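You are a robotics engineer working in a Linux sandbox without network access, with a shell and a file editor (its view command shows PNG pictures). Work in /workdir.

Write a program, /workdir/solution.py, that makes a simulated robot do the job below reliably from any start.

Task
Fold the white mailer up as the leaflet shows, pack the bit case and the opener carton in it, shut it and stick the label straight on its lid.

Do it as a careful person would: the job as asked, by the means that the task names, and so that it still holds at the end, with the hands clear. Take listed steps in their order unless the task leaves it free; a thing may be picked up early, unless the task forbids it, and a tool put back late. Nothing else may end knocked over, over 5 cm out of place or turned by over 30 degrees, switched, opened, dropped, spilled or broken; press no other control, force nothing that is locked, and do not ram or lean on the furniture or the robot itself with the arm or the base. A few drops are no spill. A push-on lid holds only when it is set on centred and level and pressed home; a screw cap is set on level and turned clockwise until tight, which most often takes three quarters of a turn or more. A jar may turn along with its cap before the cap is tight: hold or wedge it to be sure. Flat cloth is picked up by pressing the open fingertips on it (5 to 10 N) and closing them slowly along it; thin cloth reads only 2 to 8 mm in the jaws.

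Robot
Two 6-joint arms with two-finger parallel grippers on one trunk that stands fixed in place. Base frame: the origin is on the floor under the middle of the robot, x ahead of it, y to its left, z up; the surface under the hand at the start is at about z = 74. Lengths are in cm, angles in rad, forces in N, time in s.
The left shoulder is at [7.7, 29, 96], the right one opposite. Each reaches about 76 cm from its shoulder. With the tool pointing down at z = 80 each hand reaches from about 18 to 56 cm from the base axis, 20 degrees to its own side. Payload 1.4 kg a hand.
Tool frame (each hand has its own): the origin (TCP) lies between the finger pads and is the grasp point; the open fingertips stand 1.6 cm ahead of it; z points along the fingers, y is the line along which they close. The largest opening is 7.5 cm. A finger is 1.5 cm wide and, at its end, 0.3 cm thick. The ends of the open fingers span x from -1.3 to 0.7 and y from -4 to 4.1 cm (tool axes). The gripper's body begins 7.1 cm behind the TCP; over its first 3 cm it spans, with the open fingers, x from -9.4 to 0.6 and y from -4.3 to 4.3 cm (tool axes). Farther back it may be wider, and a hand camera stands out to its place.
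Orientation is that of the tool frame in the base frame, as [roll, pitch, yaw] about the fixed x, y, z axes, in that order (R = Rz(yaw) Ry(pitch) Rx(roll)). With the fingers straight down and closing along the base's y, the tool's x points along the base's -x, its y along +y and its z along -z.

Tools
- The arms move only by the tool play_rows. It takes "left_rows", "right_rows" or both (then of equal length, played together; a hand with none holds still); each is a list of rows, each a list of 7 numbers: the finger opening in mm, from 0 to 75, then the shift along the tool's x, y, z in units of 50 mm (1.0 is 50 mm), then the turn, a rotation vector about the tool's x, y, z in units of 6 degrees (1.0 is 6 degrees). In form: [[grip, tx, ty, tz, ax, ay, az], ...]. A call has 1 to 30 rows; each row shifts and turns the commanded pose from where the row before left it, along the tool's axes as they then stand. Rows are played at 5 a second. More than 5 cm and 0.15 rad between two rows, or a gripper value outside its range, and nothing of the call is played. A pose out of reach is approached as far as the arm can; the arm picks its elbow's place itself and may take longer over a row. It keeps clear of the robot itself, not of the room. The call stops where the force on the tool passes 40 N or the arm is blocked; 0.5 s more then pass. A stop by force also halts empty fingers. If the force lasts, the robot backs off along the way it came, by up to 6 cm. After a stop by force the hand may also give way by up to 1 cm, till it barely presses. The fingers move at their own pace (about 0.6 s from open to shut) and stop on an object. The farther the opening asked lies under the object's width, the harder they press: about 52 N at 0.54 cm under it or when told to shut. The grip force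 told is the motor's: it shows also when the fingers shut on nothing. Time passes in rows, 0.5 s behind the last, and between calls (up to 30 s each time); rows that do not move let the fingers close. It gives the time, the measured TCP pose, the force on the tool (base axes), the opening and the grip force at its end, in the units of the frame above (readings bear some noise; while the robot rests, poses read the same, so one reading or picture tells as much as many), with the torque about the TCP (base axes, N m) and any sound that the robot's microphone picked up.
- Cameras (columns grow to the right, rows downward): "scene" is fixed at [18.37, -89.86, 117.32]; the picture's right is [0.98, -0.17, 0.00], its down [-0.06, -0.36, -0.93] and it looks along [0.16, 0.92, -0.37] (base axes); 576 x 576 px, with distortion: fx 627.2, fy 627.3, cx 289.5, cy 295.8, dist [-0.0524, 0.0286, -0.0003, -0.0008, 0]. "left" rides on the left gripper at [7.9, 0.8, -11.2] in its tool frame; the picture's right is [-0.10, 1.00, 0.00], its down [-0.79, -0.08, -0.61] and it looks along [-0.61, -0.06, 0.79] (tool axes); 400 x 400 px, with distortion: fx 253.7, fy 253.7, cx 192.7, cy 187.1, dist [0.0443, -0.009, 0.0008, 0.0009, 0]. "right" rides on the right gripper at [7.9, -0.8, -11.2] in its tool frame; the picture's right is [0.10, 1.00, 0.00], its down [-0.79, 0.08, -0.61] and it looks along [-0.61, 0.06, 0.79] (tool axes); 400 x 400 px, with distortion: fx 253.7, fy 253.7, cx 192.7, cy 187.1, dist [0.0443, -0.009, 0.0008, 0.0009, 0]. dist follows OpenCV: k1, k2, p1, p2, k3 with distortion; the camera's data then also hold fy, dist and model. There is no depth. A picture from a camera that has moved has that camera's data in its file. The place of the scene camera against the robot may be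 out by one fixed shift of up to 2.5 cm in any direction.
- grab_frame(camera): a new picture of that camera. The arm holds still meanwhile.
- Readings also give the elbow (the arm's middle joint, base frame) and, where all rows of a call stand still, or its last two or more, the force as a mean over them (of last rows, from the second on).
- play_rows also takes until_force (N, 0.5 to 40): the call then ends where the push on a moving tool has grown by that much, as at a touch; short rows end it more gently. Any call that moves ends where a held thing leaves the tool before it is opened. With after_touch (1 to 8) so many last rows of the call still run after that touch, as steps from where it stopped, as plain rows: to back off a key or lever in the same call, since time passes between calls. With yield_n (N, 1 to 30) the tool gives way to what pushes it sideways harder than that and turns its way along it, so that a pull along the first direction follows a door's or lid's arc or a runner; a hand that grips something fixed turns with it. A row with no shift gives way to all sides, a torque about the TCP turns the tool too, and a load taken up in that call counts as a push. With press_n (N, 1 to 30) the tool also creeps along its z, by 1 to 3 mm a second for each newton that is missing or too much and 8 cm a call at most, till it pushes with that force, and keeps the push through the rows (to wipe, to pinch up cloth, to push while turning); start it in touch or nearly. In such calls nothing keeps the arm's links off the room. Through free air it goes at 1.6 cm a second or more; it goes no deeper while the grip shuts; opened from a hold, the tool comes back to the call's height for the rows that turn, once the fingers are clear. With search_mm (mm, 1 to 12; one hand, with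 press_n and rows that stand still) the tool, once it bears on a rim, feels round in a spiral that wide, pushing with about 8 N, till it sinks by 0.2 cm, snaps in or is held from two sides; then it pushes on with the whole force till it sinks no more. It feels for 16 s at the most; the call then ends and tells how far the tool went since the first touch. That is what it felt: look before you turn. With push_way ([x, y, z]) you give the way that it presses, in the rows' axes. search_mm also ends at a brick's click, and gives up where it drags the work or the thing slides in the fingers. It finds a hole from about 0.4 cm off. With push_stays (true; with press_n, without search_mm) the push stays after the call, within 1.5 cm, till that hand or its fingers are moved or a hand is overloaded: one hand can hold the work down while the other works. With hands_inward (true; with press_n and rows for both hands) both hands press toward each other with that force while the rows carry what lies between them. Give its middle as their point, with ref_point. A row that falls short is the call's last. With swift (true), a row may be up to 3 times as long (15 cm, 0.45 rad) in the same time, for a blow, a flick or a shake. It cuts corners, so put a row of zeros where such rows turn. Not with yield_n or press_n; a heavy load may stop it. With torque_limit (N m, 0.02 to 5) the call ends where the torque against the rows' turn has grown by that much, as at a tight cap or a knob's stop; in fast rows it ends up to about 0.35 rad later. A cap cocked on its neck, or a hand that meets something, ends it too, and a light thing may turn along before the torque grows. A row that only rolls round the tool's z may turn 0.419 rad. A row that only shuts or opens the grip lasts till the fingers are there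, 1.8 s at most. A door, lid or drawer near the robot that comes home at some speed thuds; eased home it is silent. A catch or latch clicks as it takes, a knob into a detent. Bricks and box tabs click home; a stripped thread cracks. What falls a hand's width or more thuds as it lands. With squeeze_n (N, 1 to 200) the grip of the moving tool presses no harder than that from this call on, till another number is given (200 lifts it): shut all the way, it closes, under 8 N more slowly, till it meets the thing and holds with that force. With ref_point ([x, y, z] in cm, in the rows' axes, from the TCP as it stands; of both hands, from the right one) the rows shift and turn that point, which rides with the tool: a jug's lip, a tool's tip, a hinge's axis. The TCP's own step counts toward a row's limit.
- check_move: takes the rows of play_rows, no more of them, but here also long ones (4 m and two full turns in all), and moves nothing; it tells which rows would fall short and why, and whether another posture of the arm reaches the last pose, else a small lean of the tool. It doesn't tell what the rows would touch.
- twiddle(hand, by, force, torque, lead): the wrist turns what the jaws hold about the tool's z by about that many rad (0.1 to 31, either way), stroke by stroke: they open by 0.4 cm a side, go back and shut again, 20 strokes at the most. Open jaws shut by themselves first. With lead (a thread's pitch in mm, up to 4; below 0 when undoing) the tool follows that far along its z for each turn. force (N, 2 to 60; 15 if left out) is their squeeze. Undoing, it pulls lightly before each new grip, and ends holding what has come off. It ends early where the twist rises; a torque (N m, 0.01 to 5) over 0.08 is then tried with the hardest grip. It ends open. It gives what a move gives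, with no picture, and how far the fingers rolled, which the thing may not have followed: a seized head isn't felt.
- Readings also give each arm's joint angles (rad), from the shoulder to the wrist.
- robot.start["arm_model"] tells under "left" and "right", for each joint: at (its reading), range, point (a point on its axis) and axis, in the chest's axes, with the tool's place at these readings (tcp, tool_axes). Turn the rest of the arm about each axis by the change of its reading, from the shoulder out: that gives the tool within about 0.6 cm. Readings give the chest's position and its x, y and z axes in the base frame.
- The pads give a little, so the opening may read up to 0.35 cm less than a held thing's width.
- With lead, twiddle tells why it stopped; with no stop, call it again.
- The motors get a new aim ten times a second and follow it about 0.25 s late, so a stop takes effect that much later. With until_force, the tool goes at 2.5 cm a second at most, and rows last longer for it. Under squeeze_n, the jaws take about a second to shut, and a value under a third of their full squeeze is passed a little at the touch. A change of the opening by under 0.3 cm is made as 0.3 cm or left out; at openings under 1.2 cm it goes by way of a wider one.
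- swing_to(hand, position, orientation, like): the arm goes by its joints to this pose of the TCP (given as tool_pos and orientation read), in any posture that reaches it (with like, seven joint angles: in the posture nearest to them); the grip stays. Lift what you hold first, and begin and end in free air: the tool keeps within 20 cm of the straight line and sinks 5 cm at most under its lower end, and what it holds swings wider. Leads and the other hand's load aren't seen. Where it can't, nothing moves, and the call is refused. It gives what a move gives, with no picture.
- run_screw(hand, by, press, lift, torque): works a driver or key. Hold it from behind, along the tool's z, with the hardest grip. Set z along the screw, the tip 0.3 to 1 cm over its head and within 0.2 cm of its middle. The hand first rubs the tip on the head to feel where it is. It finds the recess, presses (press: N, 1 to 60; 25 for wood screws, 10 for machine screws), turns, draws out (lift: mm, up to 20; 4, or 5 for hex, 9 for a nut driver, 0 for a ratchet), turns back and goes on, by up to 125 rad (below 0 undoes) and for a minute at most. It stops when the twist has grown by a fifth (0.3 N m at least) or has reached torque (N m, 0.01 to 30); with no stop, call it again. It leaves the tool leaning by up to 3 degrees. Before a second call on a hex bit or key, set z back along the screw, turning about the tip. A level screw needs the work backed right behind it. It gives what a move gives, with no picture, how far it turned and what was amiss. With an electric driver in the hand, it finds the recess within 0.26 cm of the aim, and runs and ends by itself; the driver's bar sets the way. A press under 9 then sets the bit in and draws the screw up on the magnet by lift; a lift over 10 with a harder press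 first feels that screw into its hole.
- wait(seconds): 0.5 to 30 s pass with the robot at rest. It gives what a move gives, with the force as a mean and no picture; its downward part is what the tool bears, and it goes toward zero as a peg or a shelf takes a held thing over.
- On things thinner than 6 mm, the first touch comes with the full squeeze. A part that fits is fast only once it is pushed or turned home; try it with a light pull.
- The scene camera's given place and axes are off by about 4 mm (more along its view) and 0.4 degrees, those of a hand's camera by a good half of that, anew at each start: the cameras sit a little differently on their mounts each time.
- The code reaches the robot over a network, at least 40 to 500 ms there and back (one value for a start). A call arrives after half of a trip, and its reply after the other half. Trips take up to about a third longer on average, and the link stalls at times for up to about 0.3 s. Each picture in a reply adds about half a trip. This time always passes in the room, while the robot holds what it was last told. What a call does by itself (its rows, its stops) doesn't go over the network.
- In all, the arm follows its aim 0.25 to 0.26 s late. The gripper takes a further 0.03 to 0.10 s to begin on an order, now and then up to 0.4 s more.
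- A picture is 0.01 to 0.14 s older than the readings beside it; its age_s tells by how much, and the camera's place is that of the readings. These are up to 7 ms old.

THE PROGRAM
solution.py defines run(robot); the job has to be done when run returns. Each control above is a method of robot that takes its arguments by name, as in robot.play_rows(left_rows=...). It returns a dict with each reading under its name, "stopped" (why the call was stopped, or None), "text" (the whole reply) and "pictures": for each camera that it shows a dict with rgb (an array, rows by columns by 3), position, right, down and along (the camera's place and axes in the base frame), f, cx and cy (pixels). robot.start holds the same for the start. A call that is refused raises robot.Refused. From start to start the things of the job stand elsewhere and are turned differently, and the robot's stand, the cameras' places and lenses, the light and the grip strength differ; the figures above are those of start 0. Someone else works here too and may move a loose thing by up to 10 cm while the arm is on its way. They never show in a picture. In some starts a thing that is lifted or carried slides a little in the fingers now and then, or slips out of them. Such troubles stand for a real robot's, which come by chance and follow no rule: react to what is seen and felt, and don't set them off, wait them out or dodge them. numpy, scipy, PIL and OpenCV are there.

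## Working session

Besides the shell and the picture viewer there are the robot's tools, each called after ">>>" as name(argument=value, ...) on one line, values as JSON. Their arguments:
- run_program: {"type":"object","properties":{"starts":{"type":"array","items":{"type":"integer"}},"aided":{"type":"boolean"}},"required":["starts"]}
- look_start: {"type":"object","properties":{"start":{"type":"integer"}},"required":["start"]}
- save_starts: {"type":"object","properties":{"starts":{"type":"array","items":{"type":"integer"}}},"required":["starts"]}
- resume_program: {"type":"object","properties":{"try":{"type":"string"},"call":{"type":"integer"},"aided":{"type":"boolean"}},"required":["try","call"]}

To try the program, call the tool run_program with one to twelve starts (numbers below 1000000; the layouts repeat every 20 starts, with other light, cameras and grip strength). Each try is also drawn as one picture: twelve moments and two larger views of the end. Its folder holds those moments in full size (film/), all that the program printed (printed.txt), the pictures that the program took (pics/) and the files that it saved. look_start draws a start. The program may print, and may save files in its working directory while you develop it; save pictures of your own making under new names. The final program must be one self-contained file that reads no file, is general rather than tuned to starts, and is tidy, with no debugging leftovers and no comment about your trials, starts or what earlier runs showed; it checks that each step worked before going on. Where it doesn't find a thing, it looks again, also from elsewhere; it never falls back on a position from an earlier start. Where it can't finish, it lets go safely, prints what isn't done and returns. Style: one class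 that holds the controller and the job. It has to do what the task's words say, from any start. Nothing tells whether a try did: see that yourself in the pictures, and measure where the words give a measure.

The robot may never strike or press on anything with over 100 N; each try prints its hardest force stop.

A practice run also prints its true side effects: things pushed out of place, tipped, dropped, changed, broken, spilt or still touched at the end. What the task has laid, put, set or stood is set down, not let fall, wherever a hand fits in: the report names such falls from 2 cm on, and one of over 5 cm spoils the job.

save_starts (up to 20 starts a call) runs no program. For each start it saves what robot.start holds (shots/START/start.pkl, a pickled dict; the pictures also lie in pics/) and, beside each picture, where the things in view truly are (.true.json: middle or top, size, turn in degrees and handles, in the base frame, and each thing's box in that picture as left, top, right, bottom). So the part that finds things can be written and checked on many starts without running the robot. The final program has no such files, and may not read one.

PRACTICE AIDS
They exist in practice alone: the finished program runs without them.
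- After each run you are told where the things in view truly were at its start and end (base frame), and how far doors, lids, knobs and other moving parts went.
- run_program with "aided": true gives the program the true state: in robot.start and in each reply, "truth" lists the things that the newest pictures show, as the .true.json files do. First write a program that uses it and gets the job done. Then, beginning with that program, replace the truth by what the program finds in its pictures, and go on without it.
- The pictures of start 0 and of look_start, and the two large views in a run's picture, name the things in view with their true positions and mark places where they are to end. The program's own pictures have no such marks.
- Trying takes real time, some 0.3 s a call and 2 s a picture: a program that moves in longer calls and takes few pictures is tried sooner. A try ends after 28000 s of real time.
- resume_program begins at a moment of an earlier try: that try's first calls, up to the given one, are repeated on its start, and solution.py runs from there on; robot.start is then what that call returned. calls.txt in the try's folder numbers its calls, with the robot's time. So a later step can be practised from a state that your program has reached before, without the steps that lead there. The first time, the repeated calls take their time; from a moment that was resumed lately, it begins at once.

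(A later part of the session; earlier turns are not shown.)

```bash
cd /workdir && cat src/4_steps.py
```

```text
    # ------------------------------------------------------------ making room

    def item_grasp(self, item, target):
        """Tool axes, in the item's frame, and the target frame that leave the left arm most room to move."""
        choices = []
        for end, target_end, pitch in itertools.product((0, 180), (0, 180), (15, 30, 0, -12, 42)):
            axes, there = tool(end, pitch), target + vec(0, 0, target_end)
            room = min(self.slack(LEFT, [(z * EZ, axes) for z in (0.6, 9)], frame) for frame in (item, there))
            choices.append((room - abs(pitch - 15) / 500, axes, there))
        return max(choices, key=lambda choice: choice[0])[1:]

    def item_frame(self, name, near, level=0):
        """The frame, turned like the given one, in which the left camera sees the whole item; None if it does not."""
        seen = spot(self.shoot(LEFT), name, level)
        if seen and seen[1] < 1.6:
            return vec(*seen[0][:2], near[2] + wrap(seen[0][2] - near[2], 180))
        return None

    def pick(self, name, target):
        """Grip the item and lift it a little. Returns the tool axes, and the target frame for that grip."""
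        def check():
            seen = self.item_frame(name, item)
            self.expect(seen is not None and (np.abs(seen - item) < (1.2, 1.2, 10)).all(), f'the {name} has moved')

        item = self.items[name] = self.find(LEFT, name, self.items.get(name))
        axes, there = self.item_grasp(item, target)
        self.fly(LEFT, (7 * EZ, axes), (3.2 * EZ, axes), grip=75, frame=item)
        check()
        self.go(LEFT, (0.7 * EZ, axes), step=0.3, frame=item, until_force=15)
        check()
        self.lift(name, item, axes, 0)
        return axes, there

    def lift(self, name, frame, axes, level):
        self.pinch(LEFT, f'the {name}', *SIZES[name][1] + vec(-0.5, 0.3), squeeze_n=ITEMS[name])
        self.carried = name, axes, self.tip(LEFT)[0][2] - level
        self.carry([((level + 3.7) * EZ, axes)], frame)

    def carry(self, ways, frame, step=2.5):
        """Move the held item; if it slips out, note where that was."""
        name = self.carried[0]
        self.go(LEFT, *ways, step=step, frame=frame, loaded=True)
        if not self.holds(LEFT, *SIZES[name][1] + vec(-0.5, 0.3)):
            self.items[name], self.carried = self.tip(LEFT, ORIGIN)[0] * (1, 1, 0), None
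            self.expect(False, f'the {name} slipped from the fingers')

    def set_down(self, frame, level):
        """Lower the item that hangs over the frame, and look twice on the way for where it sits in the fingers."""
        name, axes, overhang = self.carried
        aim = frame
        for height in (level + overhang + 0.8, level + min(overhang, 0.6) - 0.1):
            point = self.tip(LEFT, frame)[0]
            seen = self.item_frame(name, frame, point[2] - overhang)
            if seen is not None:
                aim = vec(*to_base(frame, point)[:2], aim[2]) + frame - seen
            self.carry([(point[2] * EZ, axes), (height * EZ, axes)], aim, step=1.2)
        self.set_grip(10 * self.opening(LEFT) + 10, LEFT, squeeze_n=200)
        self.items[name], self.carried = frame, None
        self.go(LEFT, (10 * EZ, axes), free=True, frame=aim)

    def clear_table(self):
        """Set the things to be packed aside if they lie where the mailer will be folded."""
        def corners(name, frame):
            return to_base(frame, SIZES[name] * list(itertools.product((-.5, 0, .5), (-.5, .5), (0,))))[:, :2]

        places = self.items
        places.update({name: self.find(LEFT, name, places.get(name)) for name in ITEMS})
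        for (name, other), wish in zip(itertools.permutations(ITEMS), ((36, 34, 0), (49, 34, 0))):
            if corners(name, places[name])[:, 1].min() > 30:
                continue
            taken = np.vstack([corners(other, places[other]), to_base(self.box, RIM_POINTS)[:, :2]])
            sites = [vec(x, *site) for x in range(35, 56, 2) for site in ((35, 0), (39, 0), (37.5, 90))]
            site = max(sites, key=lambda site: min(np.linalg.norm(
                corners(name, site)[:, None] - taken, axis=2).min(), 3.3) - 0.03 * np.abs(site - wish).sum())
            axes, site = self.pick(name, site)
            self.carry(self.swing(LEFT, (3.7 * EZ, axes), site), site)
            self.set_down(site, 0)

    def slide(self, target):
        """Slide the flat blank towards the target frame, with the fingertips of both hands on its side flaps."""
        def touch(hand, part=0, z=0):
            point, axes = sided(hand, (3.5, 12, CARD + 0.3 + z), -60, 8, 0)
            return to_base(self.box + (target - self.box) * part, point) - TABLE * EZ, axes

        def dragged(hand):
            ways = [touch(hand, part) for part in np.linspace(0, 1.15, 6)]
            lead = (ways[-1][0] - ways[0][0]) / max(gap(ways[0], ways[-1])[0], 1)
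            return [shifted(way, *1.5 * lead) for way in ways]

        self.both(lambda hand: self.swing(hand, touch(hand, z=6), ORIGIN) + [touch(hand, z=1.2)],
                  grip=0, step=4, free=True, frame=ORIGIN)
        self.both(lambda hand: [touch(hand)] * 6, frame=ORIGIN, press_n=3)
        self.both(dragged, step=1.2, frame=ORIGIN, press_n=3)
        self.box = target.copy()
        for hand in HANDS:
            self.rest(hand)
        self.both(lambda hand: [shifted(self.aim(hand), z=z) for z in (2, 7)], free=True)

    def centre(self):
        """Bring the flat blank square in front of the robot."""
        for _ in range(10):
            self.look_flat()
            if (np.abs(self.box - self.flat_place) < (0.9, 2, 4)).all():
                return
            self.slide(self.flat_place)
        self.expect(False, 'the flat mailer does not slide')

    # ------------------------------------------------------------ front and back walls

    def lift_wing(self, radius):
        """Crease the left wing so that it stands clear of the table and a finger fits under it."""
        axes = tool(14, 25, -8)

        def finger(y, z):
            way = by_finger((vec(17.5, y, z), axes), np.sign(axes[1, 1]), 45)
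            return way[0] + 0.6 * axes[:, 0] * np.sign(axes[2, 0]), axes

        self.fly(LEFT, finger(14.1, 8), finger(14.1, 1.2), grip=45)
        hold = vec(15.5, 2, 0.6), tool(20, 26, 34)
        self.press(RIGHT, self.swing(RIGHT, shifted(hold, -1.5, -2, 7)) + [hold], 18, grip=0, step=4)
        self.go(LEFT, finger(14.1, -0.7), step=0.5)
        level = self.tip(LEFT)[0][2] - finger(14.1, 0)[0][2] + 0.12
        self.go(LEFT, finger(14.1, level), finger(8.15 + radius, level), step=0.5)
        self.go(LEFT, *[finger(4.4 + radius + 3.75 * cos(angle), level + 5.03 * sin(angle))
                        for angle in (1.5, 3, 4.5, 6, *np.linspace(8, 50, 7))], finger(14.8, 5), step=1.2)
        self.go(RIGHT, hold, shifted(hold, x=-2, z=5), free=True)
        self.folds['left wing'] = 14
        self.withdraw(*HANDS)
        self.look(WING_DOUBTS)

    def raise_lid(self):
        """Lift the lid by its wing till it stays off the table, then swing it upright on a finger and pinch it."""
        def under(x, y, z):
            return by_finger((vec(x, y, z), tool(22, 0, -68)), 1, 75)

        self.fly(LEFT, under(15.5, 17, 7), under(15.5, 16, 1.5), grip=75)
        hold = vec(-3.5, -7, 0.65), tool(90, 44)
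        self.press(RIGHT, self.swing(RIGHT, shifted(hold, z=5.5)) + [hold], 22, grip=50)
        wing = self.folds['left wing']
        self.go(LEFT, under(15.5, 15, 0.3), under(17, wing_reach(wing), 0.3), step=0.7)
        self.go(LEFT, *[lid_lift(angle, wing=wing) for angle in range(6, 49, 6)], step=2)
        self.wait(2)
        self.go(LEFT, *[lid_lift(angle, wing=wing) for angle in (40, 30, 20, 10, 4)], lid_lift(4), step=2)
        self.go(LEFT, *[lid_lift(angle) for angle in (*range(12, 67, 9), 75, 85, 96)], step=2)
        for grip in (50, 25, 0):
            self.go(LEFT, lid_lift(96, grip), grip=grip)
        self.expect(self.holds(LEFT), 'the left hand missed the lid')
        self.go(LEFT, lid_pinch(98, 98, 7))
        self.go(RIGHT, shifted(hold, z=1), shifted(hold, -2, -6, 7.5), free=True)
        self.folds.update({'back': 85, 'lid': 12, 'left wing': 6})

    def lid_angles(self):
        """The angles of the back wall and the lid from the table."""
        return self.folds['back'], self.folds['back'] + self.folds['lid']

    def take_lid(self, way):
        if gap(self.tip(LEFT), way)[0] > 3:
            self.fly(LEFT, shifted(way, y=11, z=2), grip=75)
        self.go(LEFT, way, step=1.5)
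        self.pinch(LEFT, 'the lid')

    def drag_blank(self):
        """Take the blank by its upright lid to where it is folded; the floor trails behind the lid."""
        self.withdraw(RIGHT)
        target, trail = FIRST_PLACE + (-0.3, -0.3, 1), vec(4, 2.5, 3)
        for _ in range(3):
            self.box = target + trail
            self.go(LEFT, lid_pinch(98, 98, 2), step=1.5)
            self.expect(self.holds(LEFT), 'the lid slipped from the fingers')
            self.box = target.copy()
            self.withdraw(RIGHT)
            self.look({'back': (75, 85, 95), 'lid': (-10, 5, 20)})
            if (np.abs(self.box - target) < (0.8, 1.5, 4)).all():
                break
            trail += target - self.box

    def fold_back_wall(self):
        """Overbend the back wall so that it stays upright, and bend the lid back out of the way."""
        if self.folds['back'] < 35:
            if self.folds['back'] < 6:
                self.centre()
                for radius in (2.6, 2.1, 1.7):
                    if self.folds['left wing'] < 10:
                        self.lift_wing(radius)
                self.expect(self.folds['left wing'] >= 10, 'the wing slips off the finger')
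            self.raise_lid()
        else:
            back, lid = self.lid_angles()
            self.take_lid(lid_pinch(back, lid))
            self.go(LEFT, *[lid_pinch(*angles, 7) for angles in np.linspace((back, lid), (98, 98), 6)], step=1.5)
        self.drag_blank()
        self.go(LEFT, *[lid_pinch(angle, angle, 7) for angle in np.linspace(100, 137, 9)], step=1.5)
        self.folds.update(back=136, lid=2)
        self.look()
        self.expect(self.holds(LEFT) and abs(self.folds['back'] - 136) < 12, 'the back wall does not follow the lid')
        clear = vec(2, -14, 14), tool(65, 30, 4)
        self.fly(RIGHT, clear, back_push(136, off=4), grip=0, step=2.5)
        self.go(RIGHT, back_push(136), back_push(141, 12), step=1)
        self.move({LEFT: [lid_pinch(149, 137), lid_pinch(157, 135)], RIGHT: [back_push(149, 20), back_push(157, 28)]},
                  step=0.5)
        self.wait(2)
        self.go(LEFT, *[lid_pinch(154, lid) for lid in (127, 117, 107)], step=1)
        self.wait(4)
        self.go(LEFT, lid_pinch(154, 127))
        self.move({LEFT: [lid_pinch(147, 121, 3), lid_pinch(139, 115, 7)],
                   RIGHT: [back_push(149, 14), back_push(141, 8)]}, step=0.5)
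        self.go(RIGHT, back_push(138, off=4), clear, free=True)
        self.go(LEFT, *[lid_pinch(angle, angle - 24, 4) for angle in np.linspace(134, 96, 8)], step=2)
        self.go(LEFT, lid_pinch(96, 72), grip=50)
        self.folds.update({'back': 95, 'lid': -30, 'left wing': 10, 'left back ear': -42, 'right back ear': -42})
        self.withdraw(RIGHT)
        self.look()
        self.expect(self.folds['back'] > 84 and self.folds['lid'] < -12, 'the back wall springs back')

    def raise_front_wall(self):
        """Lift the blank by its lid to get a finger under the front wall, and turn that wall upright."""
        back = self.folds['back']
        lid = back + self.folds['lid'] + 5

        def held(lift):
            return shifted(lid_pinch(back, lid), z=lift)

        def wall(angle, force=0, radius=3.3):
            return front_pinch(angle, force, radius, pitch=26, y=-5)

        def scoop(x, z):
            return vec(x, -5, z) + 3.75 * slope(46), wall(44)[1]

        self.take_lid(held(0))
        self.fly(RIGHT, (vec(-9, -9, 12), wall(70)[1]), scoop(-12.4, 3), scoop(-12.4, 0.9), grip=75, step=2.5)
        self.go(LEFT, held(3), held(6.8), step=1.5)
        self.go(RIGHT, scoop(-9.3, 0.9), step=1)
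        self.go(LEFT, held(0.8), step=1.2)
        for grip in (50, 25, 0):
            self.go(RIGHT, blend(wall(44)[:2], scoop(-9.3, 0.9), grip / 75), grip=grip)
        self.expect(self.holds(RIGHT), 'the right hand missed the front wall')
        self.go(LEFT, held(0.3), grip=45)
        self.go(RIGHT, wall(50, 6), *[wall(angle, 10) for angle in (60, 75, 90)], step=1.5)
        self.go(LEFT, shifted(held(0), y=9, z=3), free=True)
        self.folds['front'] = 87
        self.withdraw(LEFT)
        self.box[0] += 1.5
        self.look()

    def fold_front_wall(self):
        """Overbend the front wall while the left hand holds the floor down, and keep hold of that wall."""
        if self.folds['front'] < 38:
            self.raise_front_wall()
        hold = vec(2.6, 5.5, 0.65), tool(-90, 32, 8)
        self.fly(LEFT, shifted(hold, -2.6, 9.5, 9.5), shifted(hold, z=2.5), grip=0, step=2.5)
        self.press(LEFT, [hold], 23)
        if self.holds(RIGHT):
            self.go(RIGHT, front_pinch(88, 0, 3.8, 26, -5))
            self.set_grip(20, RIGHT)
            self.go(RIGHT, front_pinch(72, 0, 4.5, 26, -5), free=True)
        self.go(RIGHT, front_pinch(60, 0, 8, 26, -5), free=True)
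        self.go(RIGHT, front_push(30, radius=7.5), front_push(30), grip=0, free=True)
        self.go(RIGHT, *[front_push(angle) for angle in np.linspace(50, 138, 9)],
                front_push(146, 14), front_push(156, 27), step=1.5)
        self.wait(6)
        self.go(RIGHT, *[front_push(angle) for angle in np.linspace(142, 72, 8)])
        self.folds.update({'front': 92, 'left front ear': -38, 'right front ear': -38})
        self.go(RIGHT, front_pinch(75, radius=8.5), free=True)
        self.take_front_wall()
        self.go(LEFT, shifted(hold, z=1), shifted(hold, -1.6, 0.5, 8.5), shifted(hold, -2, 10, 12), free=True)

    def take_front_wall(self):
        angle = self.folds['front']
        self.fly(RIGHT, front_pinch(angle, radius=8.5), step=2.5)
        self.set_grip(35, RIGHT)
        self.go(RIGHT, front_pinch(angle), step=1.5)
        self.pinch(RIGHT, 'the front wall')
        self.go(RIGHT, front_pinch(92, 10))

    # ------------------------------------------------------------ side walls

    def fold_ears(self, hand):
        """Overbend the two ears on this hand's side, so that they stay turned in."""
        def back(angle, turned=None):
            turned = angle if turned is None else turned
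            axes = sided(hand, ORIGIN, np.interp(turned, [-50, 30, 100], [0, 12, 35]),
                         np.interp(turned, [-50, 100], [5, -8]), -58)[1]
            return ear_point(hand, 'back', angle, 83), axes

        def front(angle, turned=None):
            roll = np.interp(angle if turned is None else turned, [110, 150], [0, -15])
            return ear_point(hand, 'front', angle, 90), sided(hand, ORIGIN, -75, 50, roll)[1]
< truncated lines 288-471 >
...)
        self.go(LEFT, shifted(self.aim(LEFT), x=-1, y=18), step=4, free=True)
        if not seen or np.linalg.norm(seen[0][:2] - self.box[:2]) > 5:
            self.items[name] = vec(*to_base(self.box, 20 * EY)[:2], 0)
            self.expect(False, f'the {name} is not in the box')

    def centre_carton(self):
        """Take the packed carton up again and put it in the middle, where the lid's wings pass its ends."""
        name, place, axes = 'opener carton', self.packing_place(), tool(0, 15)
        approach = [(to_frame(place, to_base(self.box, point)), axes) for point in ((-4, 14, 13), (-3, 0, 12))]
        self.withdraw(RIGHT, to=PARKED)
        self.fly(LEFT, *approach, (8 * EZ, axes), grip=66, frame=place)
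        seen = spot(self.shoot(LEFT), name, LEVELS[name])
        self.expect(seen and abs(wrap(seen[0][2] - place[2], 180)) < 20, f'the {name} does not lie along the box')
        carton = vec(*to_base(place, to_frame(place, (*seen[0][:2], TABLE)) * EY)[:2], place[2])
        carton[2] += wrap(seen[0][2] - place[2], 180)
        self.go(LEFT, (8 * EZ, axes), ((LEVELS[name] + 0.7) * EZ, axes), step=0.5, frame=carton, until_force=15)
        self.lift(name, carton, axes, LEVELS[name])
        self.carry([((LEVELS[name] + 3.7) * EZ, axes)], place)
        self.set_down(place, LEVELS[name])
        self.go(LEFT, *approach[::-1], free=True, frame=place)
        self.withdraw(*HANDS)
        self.look()

    def crease_wings(self):
        """Pinch both wings and twist each in turn, while the other hand steadies the lid."""
        back, lid = self.lid_angles()

        def wing(hand, angle, **offsets):
            return wing_pinch(hand, back, lid, angle, **offsets)

        self.both(lambda hand: self.swing(hand, wing(hand, 28, aside=3.5, along=11)) + [wing(hand, 28, aside=2)],
                  grip=75)
        self.both(lambda hand: [wing(hand, 28), wing(hand, 35)], step=1.2)
        self.set_grip(0, LEFT, RIGHT)
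        self.expect(self.holds(LEFT) and self.holds(RIGHT), 'a hand missed its wing')
        self.move({LEFT: [wing(LEFT, angle) for angle in np.linspace(45, 120, 9)], RIGHT: [wing(RIGHT, 40)]})
        self.wait(3)
        self.move({LEFT: [wing(LEFT, angle) for angle in np.linspace(110, 45, 8)],
                   RIGHT: [wing(RIGHT, angle) for angle in np.linspace(40, 120, 9)]})
        self.wait(3)
        self.move({LEFT: [wing(LEFT, angle) for angle in np.linspace(50, 65, 6)],
                   RIGHT: [wing(RIGHT, angle) for angle in np.linspace(110, 65, 6)]})
        self.set_grip(30, LEFT, RIGHT)
        self.both(lambda hand: [wing(hand, 65, depth=8), wing(hand, 50, depth=10)], free=True)
        self.folds.update({'left wing': 62, 'right wing': 62})

    def swing_lid(self, angle, rest):
        """Clamp both wings against the lid, so that they stay square, and bend the lid; it springs back to rest."""
        back, lid = np.minimum(self.lid_angles(), 137)

        def clamp(places, grip=None, **options):
            ways = {hand: [wing_clamp(hand, back, *place, grip) for place in places] for hand in HANDS}
            self.both(lambda hand: [way for way, _ in ways[hand]], grip=ways[LEFT][-1][1], **options)

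        clamp([(lid, 11.5, 3.5)], 55)
        clamp([(lid, 8.5, 3.5), (lid, 6.1, 3.3)], 55, step=1)
        for y, over in ((5.6, 2.8), (5, 2), (4.6, 1.3)):
            clamp([(lid, y, over)], step=0.5)
        for part in np.linspace(lid, angle, 13)[1:].reshape(3, 4):
            clamp([(between, 4.6, 1.3) for between in part])
        self.wait(4)
        clamp([(angle + (rest - angle) * part, y, over)
               for part, y, over in ((0.2, 5.8, 2.8), (0.55, 8, 3.2), (0.7, 10, 3.2))], 40, step=1.2)
        self.both(lambda hand: [shifted(self.aim(hand), y=SIDE[hand], z=5)], free=True)
        self.folds.update({'back': 87, 'lid': rest - 87, 'left wing': 95, 'right wing': 95})
        self.withdraw(*HANDS)
        self.look(WINGS_DOUBTS)

    def fold_wings(self):
        """Turn the wings in and leave the lid leaning forwards; if it leans that way already, open it first."""
        if self.folds['lid'] > 0:
            self.swing_lid(52, 70)
        self.stand_box()
        if abs(self.carton_offset) > 0.8:
            self.centre_carton()
        if min(self.folds[f'{hand} wing'] for hand in HANDS) < 45:
            self.crease_wings()
            self.look()
        self.swing_lid(135, 105)
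        self.expect(min(self.folds[f'{hand} wing'] for hand in HANDS) > 83, 'the wings spring back')
        self.expect(abs(self.carton_offset) < 1, 'the opener carton has slid under a wing')

    def lower_lid(self):
        """Lower the lid with the left hand while the right steers the tuck flap in behind the front wall."""
        back, lid, tuck = 88, self.lid_angles()[1], self.folds['tuck']
        start = tuck_push(back, lid, tuck, 1.2)
        self.move({LEFT: self.swing(LEFT, (vec(10, 12, 14), tool(-90, 45))) + [lid_push(back, lid, off=2.5)],
                   RIGHT: self.swing(RIGHT, shifted(start, y=-14, z=1)) + [shifted(start, y=-4, z=2)]},
                  grip=0, free=True)
        self.go(RIGHT, shifted(start, z=0.7), *[tuck_push(back, angle, tuck + 0.35 * (angle - lid), 1.2)
                                                for angle in np.linspace(lid, 126, 5)], step=1)
        self.go(LEFT, lid_push(back, 122, off=2), lid_push(back, 122), lid_push(back, 128), step=0.8)
        self.move({LEFT: [lid_push(back, angle) for angle in (132, 136, 140)],
                   RIGHT: [tuck_push(back, angle, tuck + 8, 1.2) for angle in (130, 132, 134)]}, step=0.8)
        self.move({LEFT: [lid_push(back, 140)],
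                   RIGHT: [tuck_push(back, 136, tuck - 12, 2.5), tuck_push(back, 139, tuck - 10),
                           *[tuck_push(back, 139, angle) for angle in np.linspace(tuck, 118, 6)]]}, step=0.7, free=True)
        for angle, bend, radius in ((142, 120, 3.8), (147, 120, 3.6), (152, 118, 3.3), (156, 114, 2.9), (159, 109, 2.5)):
            self.move({LEFT: [lid_push(back, angle + 1.5)], RIGHT: [tuck_push(back, angle, bend, radius)]},
                      step=0.5, free=True)
        self.go(RIGHT, shifted(self.aim(RIGHT), x=-2, z=0.6), (vec(-8, -8, 12), self.aim(RIGHT)[1]), step=1)

    def shut(self):
        """Lower the lid, press it home and feel that it is down. A lid that has sprung out is creased anew."""
        if 30 < self.folds['lid'] < 59:
            self.fold_wings()
        if self.folds['lid'] < 59:
            self.lower_lid()
        else:
            self.fly(LEFT, (vec(2, 12, 15), tool(-90, 45)), lid_push(88, 135), lid_push(88, 150), grip=0)
        self.go(LEFT, *[lid_push(88, angle) for angle in (167, 174, 180)], lid_push(88, 180, 15), step=0.5)
        self.wait(6)
        down = self.tip(LEFT)[0][2] < LID_TOP + 0.95
        self.go(LEFT, *[lid_push(88, angle) for angle in (180, 170, 160, 130)], step=0.7)
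        self.folds.update({'back': 89, 'lid': 92, 'tuck': 88, 'left wing': 90, 'right wing': 90})
        self.withdraw(*HANDS)
        self.look(LID_DOUBTS)
        self.expect(down and self.folds['lid'] > 82, 'the lid does not shut')

    # ------------------------------------------------------------ the label

    def label_grasp(self, label):
        """The droop and the hold that leave the right arm most room both to peel the label and to lay it."""
        def room(choice):
            grip = vec(LABEL_GRIP, 0, LABEL_HEIGHT), label_axes(choice[0], choice[1][2])
            peel = [shifted(grip, x=x, z=z) for x, z in ((-4, 4), (-4, 0.8), (0, 0), (1, 8))]
            lay = [label_way(*choice, 7), label_way(*choice, 0.7), shifted(label_way(*choice, 1.8), x=-3)]
            return min(self.slack(RIGHT, peel, label), self.slack(RIGHT, lay, self.box), 0.2) - choice[0] / 500

        return max(((droop, vec(LABEL_GRIP, 0, skew)) for droop in range(25, 61, 5) for skew in range(10, 56, 5)),
                   key=room)

    def peel_label(self):
        label = self.find(RIGHT, 'label')
        droop, hold = self.label_grasp(label)
        grip = vec(LABEL_GRIP, 0, LABEL_HEIGHT), label_axes(droop, hold[2])
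        self.fly(RIGHT, shifted(grip, x=-4, z=4), shifted(grip, x=-4, z=0.8), grip=30, frame=label)
        self.go(RIGHT, shifted(grip, x=-2, z=0.3), grip, step=0.8, frame=label, until_force=20)
        self.set_grip(0, RIGHT)
        self.go(RIGHT, *[shifted(grip, x=x, z=z) for x, z in ((0, 1), (0.3, 2.5), (0.8, 4.5), (1, 7), (0, 9))],
                step=0.6, frame=label)
        shot = self.shoot(RIGHT)
        points = to_base(label, list(itertools.product((1, 2, 3), (-2, 0, 2), [LABEL_HEIGHT])))
        self.expect((sample(shot['light'], project(shot, points)) > 0).mean() < 0.3, 'the label stayed on its feeder')
        self.label_hold = droop, hold

    def measure_hold(self, hold):
        """Show the label to the left camera, to see how it really sits in the right hand."""
        self.fly(RIGHT, (vec(40, -9, 11), rot_z(65) @ label_axes(18, 0)), step=2.5, frame=ORIGIN)
        point, axes = self.tip(RIGHT, ORIGIN)
        plane = axes @ label_axes(0, hold[2]).T @ rot_y(4)
        for view in (tool(-60, 20), tool(-35, 18)):
            self.fly(LEFT, (point - hold[0] * plane[:, 0] - 12 * view[:, 2], view), grip=75, frame=ORIGIN)
            seen = spot(seen_from(self.shoot_past_fingers(LEFT), point + TABLE * EZ, plane), 'label')
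            if seen and seen[1] < 0.8 and np.linalg.norm(seen[0][:2] - VIEW_CENTRE[:2]) < 5:
                hold = vec(*to_frame(seen[0], VIEW_CENTRE)[:2], hold[2] - seen[0][2])
                break
        self.withdraw(LEFT)
        return hold

    def lay_label(self):
        """Lay the label down from its far end, hold that end down with the left hand and let go."""
        droop, hold = self.label_hold
        hold = self.measure_hold(hold)
        self.look()
        self.fly(RIGHT, label_way(droop, hold, 8), step=2.5)
        touch = (SIZES['label'][0] / 2 - hold[0]) * sin(droop)
        self.go(RIGHT, *[label_way(droop, hold, height) for height in np.linspace(touch + 0.5, 0.7, 5)], step=0.5)
        self.fly(LEFT, lid_touch(LEFT, 3, 9, 5), lid_touch(LEFT, 2.8, z=2), grip=0)
        self.go(LEFT, lid_touch(LEFT, 2.8), lid_touch(LEFT, 2.8, force=6), step=0.6)
        release = label_way(droop, hold, 1.2)
        self.go(RIGHT, release, grip=12)
        self.label_hold = None
        self.go(RIGHT, shifted(release, x=-3, z=0.6), step=0.5, free=True)
        self.go(RIGHT, shifted(release, x=-3, z=4), free=True)

    def stick_label(self):
        """Lay the label, rub it flat while the right hand holds the box, and see that its print is on the lid."""
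        if self.label_hold:
            self.lay_label()
        self.withdraw(RIGHT)
        self.press(RIGHT, [lid_touch(RIGHT, 0, -6, 4), lid_touch(RIGHT, 0, -5.4)], 13, grip=0)
        for y in (0, 1.8, -1.8):
            self.go(LEFT, *[lid_touch(LEFT, x, y, z, force) for x, z, force in (
                (3.2, 0.8, 0), (3.2, 0, 0), (3.2, 0, 4), (-3.6, 0, 4), (-3.6, 0, 0), (-3.6, 0.8, 0))], step=1)
        self.go(LEFT, lid_touch(LEFT, -3, z=3), lid_touch(LEFT, 0, 12, 8), free=True)
        self.go(RIGHT, lid_touch(RIGHT, 0, -5.4), lid_touch(RIGHT, 0, -6, 4), free=True)
        self.withdraw(*HANDS)
        self.look(LID_DOUBTS)
        self.expect(self.folds['lid'] > 82, 'the lid has come open')
        centre = to_base(self.box, LABEL_PLACE)
        self.fly(LEFT, self.overlook(LEFT, centre - TABLE * EZ, 12), frame=ORIGIN)
        shot = seen_from(self.shoot(LEFT), centre, rot_z(self.box[2]))
        light = top_view(shot, shot['light'], VIEW_CENTRE[0] + np.arange(-4, 4, 0.1), np.arange(-3, 3, 0.1), 0)
        self.withdraw(LEFT)
        self.expect((light < cv2.blur(light, (15, 15)) - 0.1).mean() > 0.04, 'the label is not seen on the lid')

    # ------------------------------------------------------------ the whole job

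    def prepare(self):
        """Find the blank and choose its place: nearer, clear of the leaflet, but with its floor still on the table."""
        self.find_blank()
        self.flat_place = vec(np.clip(self.box[0] - 6, 28.3, 35.5), 0, 0)
        self.survey(WIDE_STATIONS)

    def square_blank(self):
        self.centre()
        self.survey(CLOSE_STATIONS)

    def steps(self):
        """Each step's name, its method, and the angles at which a failed attempt may leave its folds."""
        return [
            ('find the mailer', self.prepare, None),
            ('make room', self.clear_table, None),
            ('square the mailer', self.square_blank, None),
            ('fold the back wall', self.fold_back_wall,
             {'back': range(0, 110, 12), 'lid': range(-30, 31, 15), **WING_DOUBTS}),
            ('fold the front wall', self.fold_front_wall, {'front': range(0, 110, 12)}),
            ('fold the left side', lambda: self.fold_side(LEFT), side_doubts(LEFT)),
            ('fold the right side', lambda: self.fold_side(RIGHT), side_doubts(RIGHT)),
            ('crease the tuck flap', self.crease_tuck, {'tuck': range(0, 70, 15)}),
            ('pack the bit case', lambda: self.pack('bit case'), {}),
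            ('pack the opener carton', lambda: self.pack('opener carton'), {}),
            ('fold the wings', self.fold_wings, WINGS_DOUBTS),
            ('shut the lid', self.shut, LID_DOUBTS),
            ('peel the label', self.peel_label, {}),
            ('stick the label on', self.stick_label, None)]

    def let_go(self):
        """Put back what is being carried and take both hands off the work."""
        if self.carried:
            name, axes, _ = self.carried
            self.carry([shifted(self.tip(LEFT), z=10 - self.tip(LEFT)[0][2])], self.box)
            self.carry(self.swing(LEFT, (10 * EZ, axes), self.items[name]), self.items[name])
            self.set_down(self.items[name], 0)
        for hand in HANDS:
            self.back_out(hand)

    def attempt(self, name, *actions):
        try:
            for action in actions:
                action()
        except (RuntimeError, self.robot.Refused) as trouble:
            print(f'Trying to {name}: {trouble}.')
            return False
        return True

    def complete(self, name, step, doubts):
        """Do a step; after a failure, let go, see how things stand and take it up again."""
        def review():
            if doubts is not None:
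                self.withdraw(*HANDS)
                self.look(doubts)

        return self.attempt(name, step) or any(self.attempt(name, self.let_go, review, step) for _ in range(5))

    def run(self):
        steps = self.steps()
        while steps and self.complete(*steps[0]):
            del steps[0]
        if steps:
            any(self.attempt('let go', self.let_go) for _ in range(3))
            print('Not done: ' + ', '.join(name for name, *_ in steps) + '.')


def run(robot):
    MailerJob(robot).run()
```

```bash
cd /workdir/tmp && timeout 500 python3 ../dev/dry.py "[6,11,15,12,19]" 2>&1 | tail -40
```

```text
time 948 calls 536 {'prepare': 49, 'clear': 134, 'square': 127, 'back': 300, 'front': 148, 'left': 371, 'right': 399, 'tuck': 74, 'case': 119, 'carton': 84, 'wings': 131, 'shut': 106, 'peel': 58, 'label': 250}
('prepare', 'reach') 1 7.8@15[l72:0/8j4]
('square', 'reach') 1 1.8@19[r67:11/12j4]
('square', 'feeder') 1 1.9@12[r72:6/8]
('back', 'reach') 5 5.2@6[l1367:2/5j3] 5.2@11[l1367:2/5j3] 5.2@12[l1367:2/5j3] 5.2@15[l1367:2/5j3] 5.2@19[l1367:2/5j3]
('front', 'plate') 5 1.2@6[r1398:12/13] 1.2@11[r1398:12/13] 1.2@12[r1398:12/13] 1.2@15[r1398:12/13] 1.2@19[r1398:12/13]
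('left', 'reach') 5 7.7@6[l1464:16/20j3] 7.7@11[l1464:16/20j3] 7.7@12[l1464:16/20j3] 7.7@15[l1464:16/20j3] 7.7@19[l1464:16/20j3]
('left', 'item') 1 0.6@15[l1491:8/11]
('right', 'table') 5 0.9@6[r1531:0/1] 0.9@11[r1531:0/1] 0.9@12[r1531:0/1] 0.9@15[r1531:0/1] 0.9@19[r1531:0/1]
('case', 'item') 1 0.9@12[l1197:8/9]
('wings', 'reach') 5 9.0@6[l1703:2/3j6] 9.0@11[l1703:2/3j6] 9.0@12[l1703:2/3j6] 9.0@15[l1703:2/3j6] 9.0@19[l1703:2/3j6]
('wings', 'feeder') 1 1.3@12[r1703:0/3]
('shut', 'hands') 5 1.3@6[1731:2/8] 1.3@11[1731:2/8] 1.3@12[1731:2/8] 1.3@15[1731:2/8] 1.3@19[1731:2/8]
('label', 'reach') 5 5.2@15[r1813:6/7j6] 5.2@19[r1813:6/7j6] 8.1@12[r1814:0/2j6] 9.0@6[r1813:6/7j6] 9.0@11[r1813:6/7j6]
('label', 'feeder') 1 1.8@11[r1788:6/12]
```

```bash
cd /workdir/tmp && cat ../dev/dry.py | head -90; sed -n '1367p;1464p;1703p;1813p' ../dev/job.py
```

```text
"""dry run: reach and clearance of every row over the 20 layouts"""
import sys; sys.path.insert(0,'/workdir/dev')
import numpy as np, pickle, job, collections
from job import *
import plan
from lay import truth
np.set_printoptions(suppress=True,precision=1,linewidth=200)
EASEL=[((57.5,17),(61.4,-24)),((57.9,15),(62.5,-27)),((69.6,12),(61.4,-28.6)),((72.5,16),(70.4,-28)),((62.9,40),(65,-2.5)),((56.8,17),(69,-23.6)),((68.6,21),(78.6,-19)),((67.5,13),(68,-29)),((59,3),(64.6,-39)),((66,1.4),(69.6,-41)),((62.5,19),(60,-24)),((67,29),(76,-12)),((75,41),(72.5,-1)),((60,13),(63.6,-30)),((59.3,14),(60,-28.6)),((74.6,11),(70,-31)),((61,16),(65.7,-27.5)),((64,21),(60,-22)),((60,16),(64.3,-26)),((75,16),(68,-27))]
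EDGE=[49.5,59,51.5,63,69,60,60,51.5,51,56,57,70,75,46,60,61,58,60,54,51]
def hull(h,p,R,g): return plan.Hand(h,p+R@TIP-TABLE*EZ,R,int(round(g/15)*15),(0,0,0))
def boxdist(P,frame,half,top):
    Q=(P-[frame[0],frame[1],0])@rot_z(frame[2]); return np.maximum(np.maximum(np.abs(Q[:,0])-half[0],np.abs(Q[:,1])-half[1]),Q[:,2]-top).min()
class Dry(MailerJob):
    def __init__(s,n,every=2):
        st=pickle.load(open(f'/workdir/shots/{n}/start.pkl','rb')); s.T=T=truth(n); s.n=n; s.every=every
        class Rb: start=st
        super().__init__(Rb); m=T['white mailer']; s.true0=vec(*m['centre'][:2],wrap(m['yaw']+90,180))
        s.real={k:vec(*T[k]['centre'][:2],T[k]['yaw']) for k in ITEMS}; l=T['label']; s.lab=vec(*l['centre'][:2],l['yaw']+90)
        s.feeder=vec(*to_base(s.lab,(4.3,0,0))[:2],s.lab[2]); s.worst={}; s.stage=''; s.rows=collections.Counter(); s.calls=0; s.poses=[]; s.busy=None; s.hulls={}; s.time=0
    def read_pose(s,h): return s.commanded[h] if h in s.commanded else super().read_pose(h)
    def note(s,kind,v,info):
        k=(s.stage,kind)
        if v<s.worst.get(k,(99,))[0]: s.worst[k]=(round(float(v),1),s.n,info)
    def play(s,path,**o):
        s.held=frozenset(h for h in s.held if s.grips[h]==0 or s.stage in('back','front')); s.calls+=1; s.time+=0.8
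        import inspect; ln,fn=[(f.lineno,f.function) for f in inspect.stack(0)[1:9] if f.function not in('move','go','both','fly','press','set_grip','pinch','withdraw','carry')][0]
        for i,poses in enumerate(path):
            n=len(list(s.rows_to(poses).values())[0]); s.rows[s.stage]+=n; s.time+=0.2*n
            for h,(p,R) in poses.items():
                q,m=inverse(h,p,R); j=np.argmin(np.minimum(q-JOINT_RANGE[:,0],JOINT_RANGE[:,1]-q)); s.note('reach',np.degrees(m),f'{h[0]}{ln}:{i}/{len(path)}j{j+1}')
                if i==len(path)-1: s.poses.append((s.stage,h,p,R))
            if i%s.every and i!=len(path)-1: continue
            for h in HANDS:
                if h in poses or h not in s.hulls: s.hulls[h]=hull(h,*s.commanded[h],s.grips[h])
            for h in poses:
                a=s.hulls[h]; P=np.vstack(a.P); tag=f'{h[0]}{ln}:{i}/{len(path)}'; W=np.vstack(a.P[:13])
                s.note('plate',np.maximum(W[:,0]-16,W[:,2]-12.5).min()+0.8,tag); s.note('table',np.vstack(a.P[6:])[:,2].min(),tag)
                if h==LEFT:
                    pts=forward(h,inverse(h,*s.commanded[h])[0])[2]; ymax=max(pts[2:5,1].max()+4,P[:,1].max()); s.note('wall',EDGE[s.n]+3-ymax,tag); pass
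                if s.stage!='peel' or h==LEFT: s.note('feeder',boxdist(P,s.feeder,(6.7,6),7.5),tag)
                else: s.note('feeder',boxdist(np.vstack(a.P[6:]),s.feeder,(6,6),7.5),tag)
                A,B=np.array(EASEL[s.n],float); t=(B-A)/np.linalg.norm(B-A); u=(P[:,:2]-A)@t; d=(P[:,:2]-A)@[t[1],-t[0]]+0.3*P[:,2]
                s.note('easel',np.maximum(np.maximum(d,np.maximum(-u,u-np.linalg.norm(B-A))),P[:,2]-30).min(),tag)
                if s.swung and s.boxcheck and s.stage not in('prepare','clear','square'):
                    T,S=placed_panels(dict(s.folds,x=s.box[0],y=s.box[1],yaw=s.box[2])); X=np.einsum('nij,nj->ni',T[RIM_PANEL],RIM_POINTS)+S[RIM_PANEL]-TABLE*EZ
                    dd=a.dist(X[X[:,2]>0.4] if (X[:,2]>0.4).any() else X[:1]-99); s.note(f'box{h[0]}{ln}',dd[0],tag+dd[1])
                if s.carried and h==LEFT and s.stage!='clear':
                    nm,ax,_=s.carried; p,R=s.commanded[h]; C=(SIZES[nm]*list(itertools.product(np.linspace(-.5,.5,7),(-.5,.5),(0,1)))-0.7*EZ)@ax@R.T+p+R@TIP-TABLE*EZ; Q=to_frame(s.box,C+TABLE*EZ)
                    d=np.maximum(np.abs(np.maximum(np.abs(Q[:,0])-5.4,np.abs(Q[:,1])-9)),Q[:,2]-6.5).min(); s.note('load',d,tag)
                for k,f in s.real.items():
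                    if k!=s.busy and not(fn=='pick' and k==s.last): s.note('item',boxdist(P,f,SIZES[k]/2,1.9),tag)
            P=np.vstack(s.hulls[RIGHT].P); Q=np.vstack(s.hulls[LEFT].P)
            if P[:,1].max()>Q[:,1].min()-3: s.note('hands',s.hulls[LEFT].dist(P[P[:,1]>Q[:,1].min()-3])[0],f'{ln}:{i}/{len(path)}')
        s.swung=False
    swung=False; boxcheck=len(sys.argv)>3
    def swing(s,*a,**k): s.swung=True; return super().swing(*a,**k)
    def holds(s,h,*a,**k): return h in s.held and s.grips[h]==0
    held=frozenset()
    def set_grip(s,g,*hands,**k):
        s.held=s.held|set(hands) if g==0 else s.held-set(hands); super().set_grip(g,*hands,**k)
    def raise_lid(s): s.held=s.held|{LEFT}; super().raise_lid()
    def raise_front_wall(s): s.held=s.held|{RIGHT}; super().raise_front_wall()
    def expect(s,*a): pass
    def opening(s,h): return 4.8
    def wait(s,t): s.time+=t
    def look(s,*a,**k): pass
    def look_flat(s): s.withdraw(*HANDS)
    def develop(s,*a): pass
    def find_blank(s,*a): s.box=s.true0.copy()
    def survey(s,stations):
        frame = vec(np.clip(s.box[0], 32, 36), np.clip(s.box[1], -8, 8), 0)
        for st in stations: s.both(lambda hand: s.swing(hand, sided(hand, *st), frame),grip=75, step=4, free=True, frame=frame)
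    def shoot(s,c): return s
    def shoot_past_fingers(s,c): return s
    def item_frame(s,name,near,level=0): s.last=name; return near.copy()
    def pick(s,name,*a):
        s.busy=None; return super().pick(name,*a)
    def pinch(s,h,what,*a,**k):
        if what[4:] in ITEMS: s.busy=what[4:]
        super().pinch(h,what,*a,**k)
    def set_down(s,frame,level):
        name=s.carried[0]; super().set_down(frame,level); s.busy=None; s.packed=frame
        if level: s.real.pop(name)
        else: s.real[name]=frame.copy()
def _spot(s,name,*a): s.last=name; return (s.lab if name=='label' else s.real[name] if name in s.real else s.packed).copy(),0
job.spot=_spot; job.seen_from=lambda s,*a: s; job.sample=lambda *a: np.zeros(3); job.project=lambda *a: 0; job.top_view=lambda *a: np.zeros((9,9),np.float32); Dry.__getitem__=lambda s,k: 0
LIMIT=dict(wall=4,reach=10,plate=1.5,table=1,feeder=2,easel=2,item=1,hands=1.5)
def run(starts,upto=None,cls=Dry,every=2,quiet=False):
    W=collections.defaultdict(list)
    for n in starts:
        self.move({LEFT: [lid_pinch(149, 137), lid_pinch(157, 135)], RIGHT: [back_push(149, 20), back_push(157, 28)]},
        self.go(hand, sided(hand, (-3, 20, 11), -30, 30, -25), shifted(front(-58), -2, 4 * side, 3),
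        self.both(lambda hand: [shifted(self.aim(hand), y=SIDE[hand], z=5)], free=True)
        self.go(RIGHT, shifted(release, x=-3, z=0.6), step=0.5, free=True)
```

>>> run_program(starts=[30,32,33,34,35,37,39,40,43,46,47,51], aided=true)

```text
start 30: the program ran to its end; ended at 742 s after 469 calls; force stops 0; side effects: none; picture: runs/124_start30/film.png
truly, at the start (base frame, cm): white mailer middle [27.8, -0.1, 74.1], turned -93.0 degrees; bit case middle [35.4, 36.3, 74.9], turned 27.0 degrees; white mailer inside top [28.2, -0.1, 74.3], turned -93.0 degrees; opener carton middle [41.3, 25.1, 74.9], turned -177.0 degrees; label middle [36.3, -41.9, 81.5], turned -75.0 degrees; white mailer right outer wall middle [27.2, -12.6, 74.1], turned to -0.0 degrees (shut 90.0, open 0.0); white mailer right back ear middle [35.7, -11.9, 74.1], turned to 0.0 degrees (shut 90.0, open 0.0); white mailer right wall top middle [27.1, -16.1, 74.1], turned to 0.0 degrees (shut 90.0, open 0.0); white mailer right inner wall middle [26.9, -19.5, 74.1], turned to 0.0 degrees (shut 90.0, open 0.0); white mailer right front ear middle [18.9, -11.1, 74.1], turned to -0.0 degrees (shut 90.0, open 0.0); white mailer right lid wing middle [44.3, -11.4, 74.1], turned to 0.0 degrees (shut 90.0, open 0.0); white mailer back wall middle [36.4, -0.5, 74.1], turned to -0.0 degrees (shut 90.0, open 0.0); white mailer front wall middle [19.3, 0.3, 74.1], turned to 0.0 degrees (shut 90.0, open 0.0); white mailer left wall top middle [28.6, 15.9, 74.1], turned to 0.0 degrees (shut 90.0, open 0.0); white mailer lid middle [44.8, -0.9, 74.1], turned to -0.0 degrees (shut 90.0, open 0.0); white mailer left inner wall middle [28.8, 19.3, 74.1], turned to 0.0 degrees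 (shut 90.0, open 0.0)
truly, at the end (base frame, cm): white mailer middle [38.8, 10.2, 74.1], turned -75.0 degrees; label middle [39.0, 8.0, 80.4], turned -76.0 degrees; white mailer left wall top middle [36.5, 18.9, 80.5], turned to 78.2 degrees (shut 90.0, open 0.0); white mailer right wall top middle [41.1, 1.5, 80.5], turned to 79.9 degrees (shut 90.0, open 0.0); white mailer left outer wall middle [36.5, 19.2, 77.3], turned to 89.7 degrees (shut 90.0, open 0.0); white mailer right outer wall middle [41.2, 1.2, 77.3], turned to 89.6 degrees (shut 90.0, open 0.0); white mailer left inner wall middle [36.6, 18.6, 77.5], turned to 101.0 degrees (shut 90.0, open 0.0); white mailer right front ear middle [38.1, 0.7, 77.2], turned to 89.5 degrees (shut 90.0, open 0.0); white mailer right inner wall middle [41.0, 1.8, 77.5], turned to 99.4 degrees (shut 90.0, open 0.0); white mailer right lid wing middle [41.1, 2.4, 77.9], turned to 91.1 degrees (shut 90.0, open 0.0); white mailer lid middle [38.9, 10.2, 80.2], turned to 92.0 degrees (shut 90.0, open 0.0); white mailer tuck flap middle [33.9, 8.9, 77.2], turned to 87.5 degrees (shut 90.0, open 0.0); white mailer front wall middle [33.6, 8.8, 77.3], turned to 88.8 degrees (shut 90.0, open 0.0); white mailer back wall middle [44.0, 11.6, 77.3], turned to 90.6 degrees (shut 90.0, open 0.0); white mailer leaflet middle [72.1, -2.8, 87.3], turned -97.0 degrees; label feeder middle [40.5, -40.8, 77.7], turned -75.0 degrees
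truly, parts that move: white mailer right outer wall turns from 90 (shut) to 0 (open) degrees: -0 at the start, -0 to 90.4 on the way, 89.6 at the end; white mailer right back ear turns from 90 (shut) to 0 (open) degrees: 0 at the start, -75.8 to 150.5 on the way, 89.5 at the end; white mailer right wall top turns from 90 (shut) to 0 (open) degrees: 0 at the start, 0 to 89.2 on the way, 79.9 at the end; white mailer right inner wall turns from 90 (shut) to 0 (open) degrees: 0 at the start, 0 to 109.8 on the way, 99.4 at the end; white mailer right front ear turns from 90 (shut) to 0 (open) degrees: -0 at the start, -71 to 143.9 on the way, 89.5 at the end; white mailer right lid wing turns from 90 (shut) to 0 (open) degrees: 0 at the start, 0 to 156.5 on the way, 91.1 at the end; white mailer back wall turns from 90 (shut) to 0 (open) degrees: -0 at the start, -0 to 161.9 on the way, 90.6 at the end; white mailer front wall turns from 90 (shut) to 0 (open) degrees: 0 at the start, 0 to 158.9 on the way, 88.8 at the end
Trying to pack the bit case: the bit case has moved.

start 32: the program ran to its end; ended at 773 s after 454 calls; force stops 0; side effects: none; picture: runs/124_start32/film.png
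truly, at the start (base frame, cm): white mailer middle [38.8, 7.4, 74.1], turned -66.0 degrees; bit case middle [44.0, 38.2, 74.9], turned -105.0 degrees; white mailer inside top [39.2, 7.6, 74.3], turned -66.0 degrees; opener carton middle [55.4, 41.9, 74.9], turned 43.0 degrees; label middle [48.9, -24.9, 81.5], turned -109.0 degrees; label feeder middle [53.0, -26.3, 77.7], turned -109.0 degrees; white mailer left inner wall middle [30.8, 25.1, 74.1], turned to 0.0 degrees (shut 90.0, open 0.0); white mailer left wall top middle [32.3, 22.0, 74.1], turned to 0.0 degrees (shut 90.0, open 0.0); white mailer right front ear middle [35.9, -6.4, 74.1], turned to -0.0 degrees (shut 90.0, open 0.0); white mailer right inner wall middle [46.8, -10.3, 74.1], turned to 0.0 degrees (shut 90.0, open 0.0); white mailer left outer wall middle [33.7, 18.8, 74.1], turned to -0.0 degrees (shut 90.0, open 0.0); white mailer right wall top middle [45.4, -7.2, 74.1], turned to 0.0 degrees (shut 90.0, open 0.0); white mailer left back ear middle [41.8, 21.2, 74.1], turned to 0.0 degrees (shut 90.0, open 0.0); white mailer left front ear middle [26.5, 14.3, 74.1], turned to -0.0 degrees (shut 90.0, open 0.0); white mailer right outer wall middle [44.0, -4.0, 74.1], turned to -0.0 degrees (shut 90.0, open 0.0)
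truly, at the end (base frame, cm): white mailer middle [39.4, 10.2, 74.1], turned -75.0 degrees; label middle [40.7, 5.9, 80.4], turned -74.0 degrees; white mailer right wall top middle [41.7, 1.5, 80.5], turned to 80.2 degrees (shut 90.0, open 0.0); white mailer left wall top middle [37.0, 18.9, 80.5], turned to 78.1 degrees (shut 90.0, open 0.0); white mailer right outer wall middle [41.8, 1.2, 77.3], turned to 89.6 degrees (shut 90.0, open 0.0); white mailer left outer wall middle [36.9, 19.2, 77.3], turned to 89.7 degrees (shut 90.0, open 0.0); white mailer right inner wall middle [41.6, 1.8, 77.5], turned to 99.1 degrees (shut 90.0, open 0.0); white mailer right lid wing middle [41.6, 2.4, 77.9], turned to 93.6 degrees (shut 90.0, open 0.0); white mailer left inner wall middle [37.1, 18.5, 77.5], turned to 101.1 degrees (shut 90.0, open 0.0); white mailer left lid wing middle [37.4, 17.8, 77.9], turned to 98.9 degrees (shut 90.0, open 0.0); label feeder middle [53.0, -26.3, 77.7], turned -109.0 degrees; white mailer lid middle [39.4, 10.2, 80.2], turned to 91.5 degrees (shut 90.0, open 0.0); white mailer tuck flap middle [34.4, 8.8, 77.2], turned to 88.1 degrees (shut 90.0, open 0.0); white mailer front wall middle [34.1, 8.7, 77.3], turned to 89.4 degrees (shut 90.0, open 0.0); white mailer back wall middle [44.5, 11.6, 77.3], turned to 91.0 degrees (shut 90.0, open 0.0)
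truly, parts that move: white mailer left inner wall turns from 90 (shut) to 0 (open) degrees: 0 at the start, 0 to 119.4 on the way, 101.1 at the end; white mailer left wall top turns from 90 (shut) to 0 (open) degrees: 0 at the start, 0 to 80.8 on the way, 78.1 at the end; white mailer right front ear turns from 90 (shut) to 0 (open) degrees: -0 at the start, -75.8 to 143.1 on the way, 89.5 at the end; white mailer right inner wall turns from 90 (shut) to 0 (open) degrees: 0 at the start, 0 to 116.2 on the way, 99.1 at the end; white mailer left outer wall turns from 90 (shut) to 0 (open) degrees: -0 at the start, -0 to 90.4 on the way, 89.7 at the end; white mailer right wall top turns from 90 (shut) to 0 (open) degrees: 0 at the start, 0 to 89.1 on the way, 80.2 at the end; white mailer left back ear turns from 90 (shut) to 0 (open) degrees: 0 at the start, -76.9 to 144.1 on the way, 89.5 at the end; white mailer left front ear turns from 90 (shut) to 0 (open) degrees: -0 at the start, -75.8 to 141.1 on the way, 89.5 at the end

start 33: the program ran to its end; ended at 1014 s after 558 calls; force stops 0; side effects: none; picture: runs/124_start33/film.png
truly, at the start (base frame, cm): white mailer middle [29.1, -16.5, 74.1], turned -91.0 degrees; bit case middle [28.8, 18.5, 74.9], turned -10.0 degrees; white mailer inside top [29.5, -16.5, 74.3], turned -91.0 degrees; opener carton middle [45.7, 14.4, 74.9], turned 13.0 degrees; label middle [41.2, -51.6, 81.5], turned -70.0 degrees; white mailer left inner wall middle [29.3, 2.9, 74.1], turned to 0.0 degrees (shut 90.0, open 0.0); white mailer left wall top middle [29.3, -0.5, 74.1], turned to 0.0 degrees (shut 90.0, open 0.0); white mailer left outer wall middle [29.2, -4.0, 74.1], turned to -0.0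 degrees (shut 90.0, open 0.0); white mailer left front ear middle [20.8, -5.0, 74.1], turned to -0.0 degrees (shut 90.0, open 0.0); white mailer right outer wall middle [28.9, -29.0, 74.1], turned to -0.0 degrees (shut 90.0, open 0.0); white mailer left back ear middle [37.6, -5.2, 74.1], turned to 0.0 degrees (shut 90.0, open 0.0); white mailer right back ear middle [37.3, -28.0, 74.1], turned to 0.0 degrees (shut 90.0, open 0.0); white mailer right wall top middle [28.9, -32.5, 74.1], turned to 0.0 degrees (shut 90.0, open 0.0); white mailer back wall middle [37.6, -16.6, 74.1], turned to -0.0 degrees (shut 90.0, open 0.0); white mailer right front ear middle [20.5, -27.8, 74.1], turned to -0.0 degrees (shut 90.0, open 0.0); white mailer right inner wall middle [28.8, -35.9, 74.1], turned to 0.0 degrees (shut 90.0, open 0.0)
truly, at the end (base frame, cm): white mailer middle [39.9, 10.0, 74.1], turned -79.0 degrees; label middle [40.3, 8.5, 80.4], turned -80.0 degrees; white mailer left wall top middle [38.3, 18.9, 80.5], turned to 77.3 degrees (shut 90.0, open 0.0); white mailer right wall top middle [41.6, 1.1, 80.5], turned to 79.9 degrees (shut 90.0, open 0.0); white mailer left outer wall middle [38.2, 19.2, 77.3], turned to 89.7 degrees (shut 90.0, open 0.0); white mailer right outer wall middle [41.7, 0.8, 77.3], turned to 89.6 degrees (shut 90.0, open 0.0); white mailer left inner wall middle [38.3, 18.5, 77.5], turned to 101.9 degrees (shut 90.0, open 0.0); white mailer left front ear middle [35.1, 18.2, 77.3], turned to 89.5 degrees (shut 90.0, open 0.0); white mailer right front ear middle [38.5, 0.5, 77.3], turned to 89.5 degrees (shut 90.0, open 0.0); white mailer right inner wall middle [41.5, 1.5, 77.5], turned to 99.4 degrees (shut 90.0, open 0.0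); white mailer right lid wing middle [41.9, 2.3, 77.9], turned to 95.9 degrees (shut 90.0, open 0.0); white mailer lid middle [40.3, 10.1, 80.2], turned to 94.6 degrees (shut 90.0, open 0.0); white mailer tuck flap middle [35.1, 9.1, 77.2], turned to 84.6 degrees (shut 90.0, open 0.0); white mailer front wall middle [34.4, 9.0, 77.3], turned to 86.6 degrees (shut 90.0, open 0.0); white mailer back wall middle [45.3, 11.0, 77.3], turned to 87.9 degrees (shut 90.0, open 0.0); white mailer leaflet middle [70.8, -7.2, 87.3], turned -85.0 degrees
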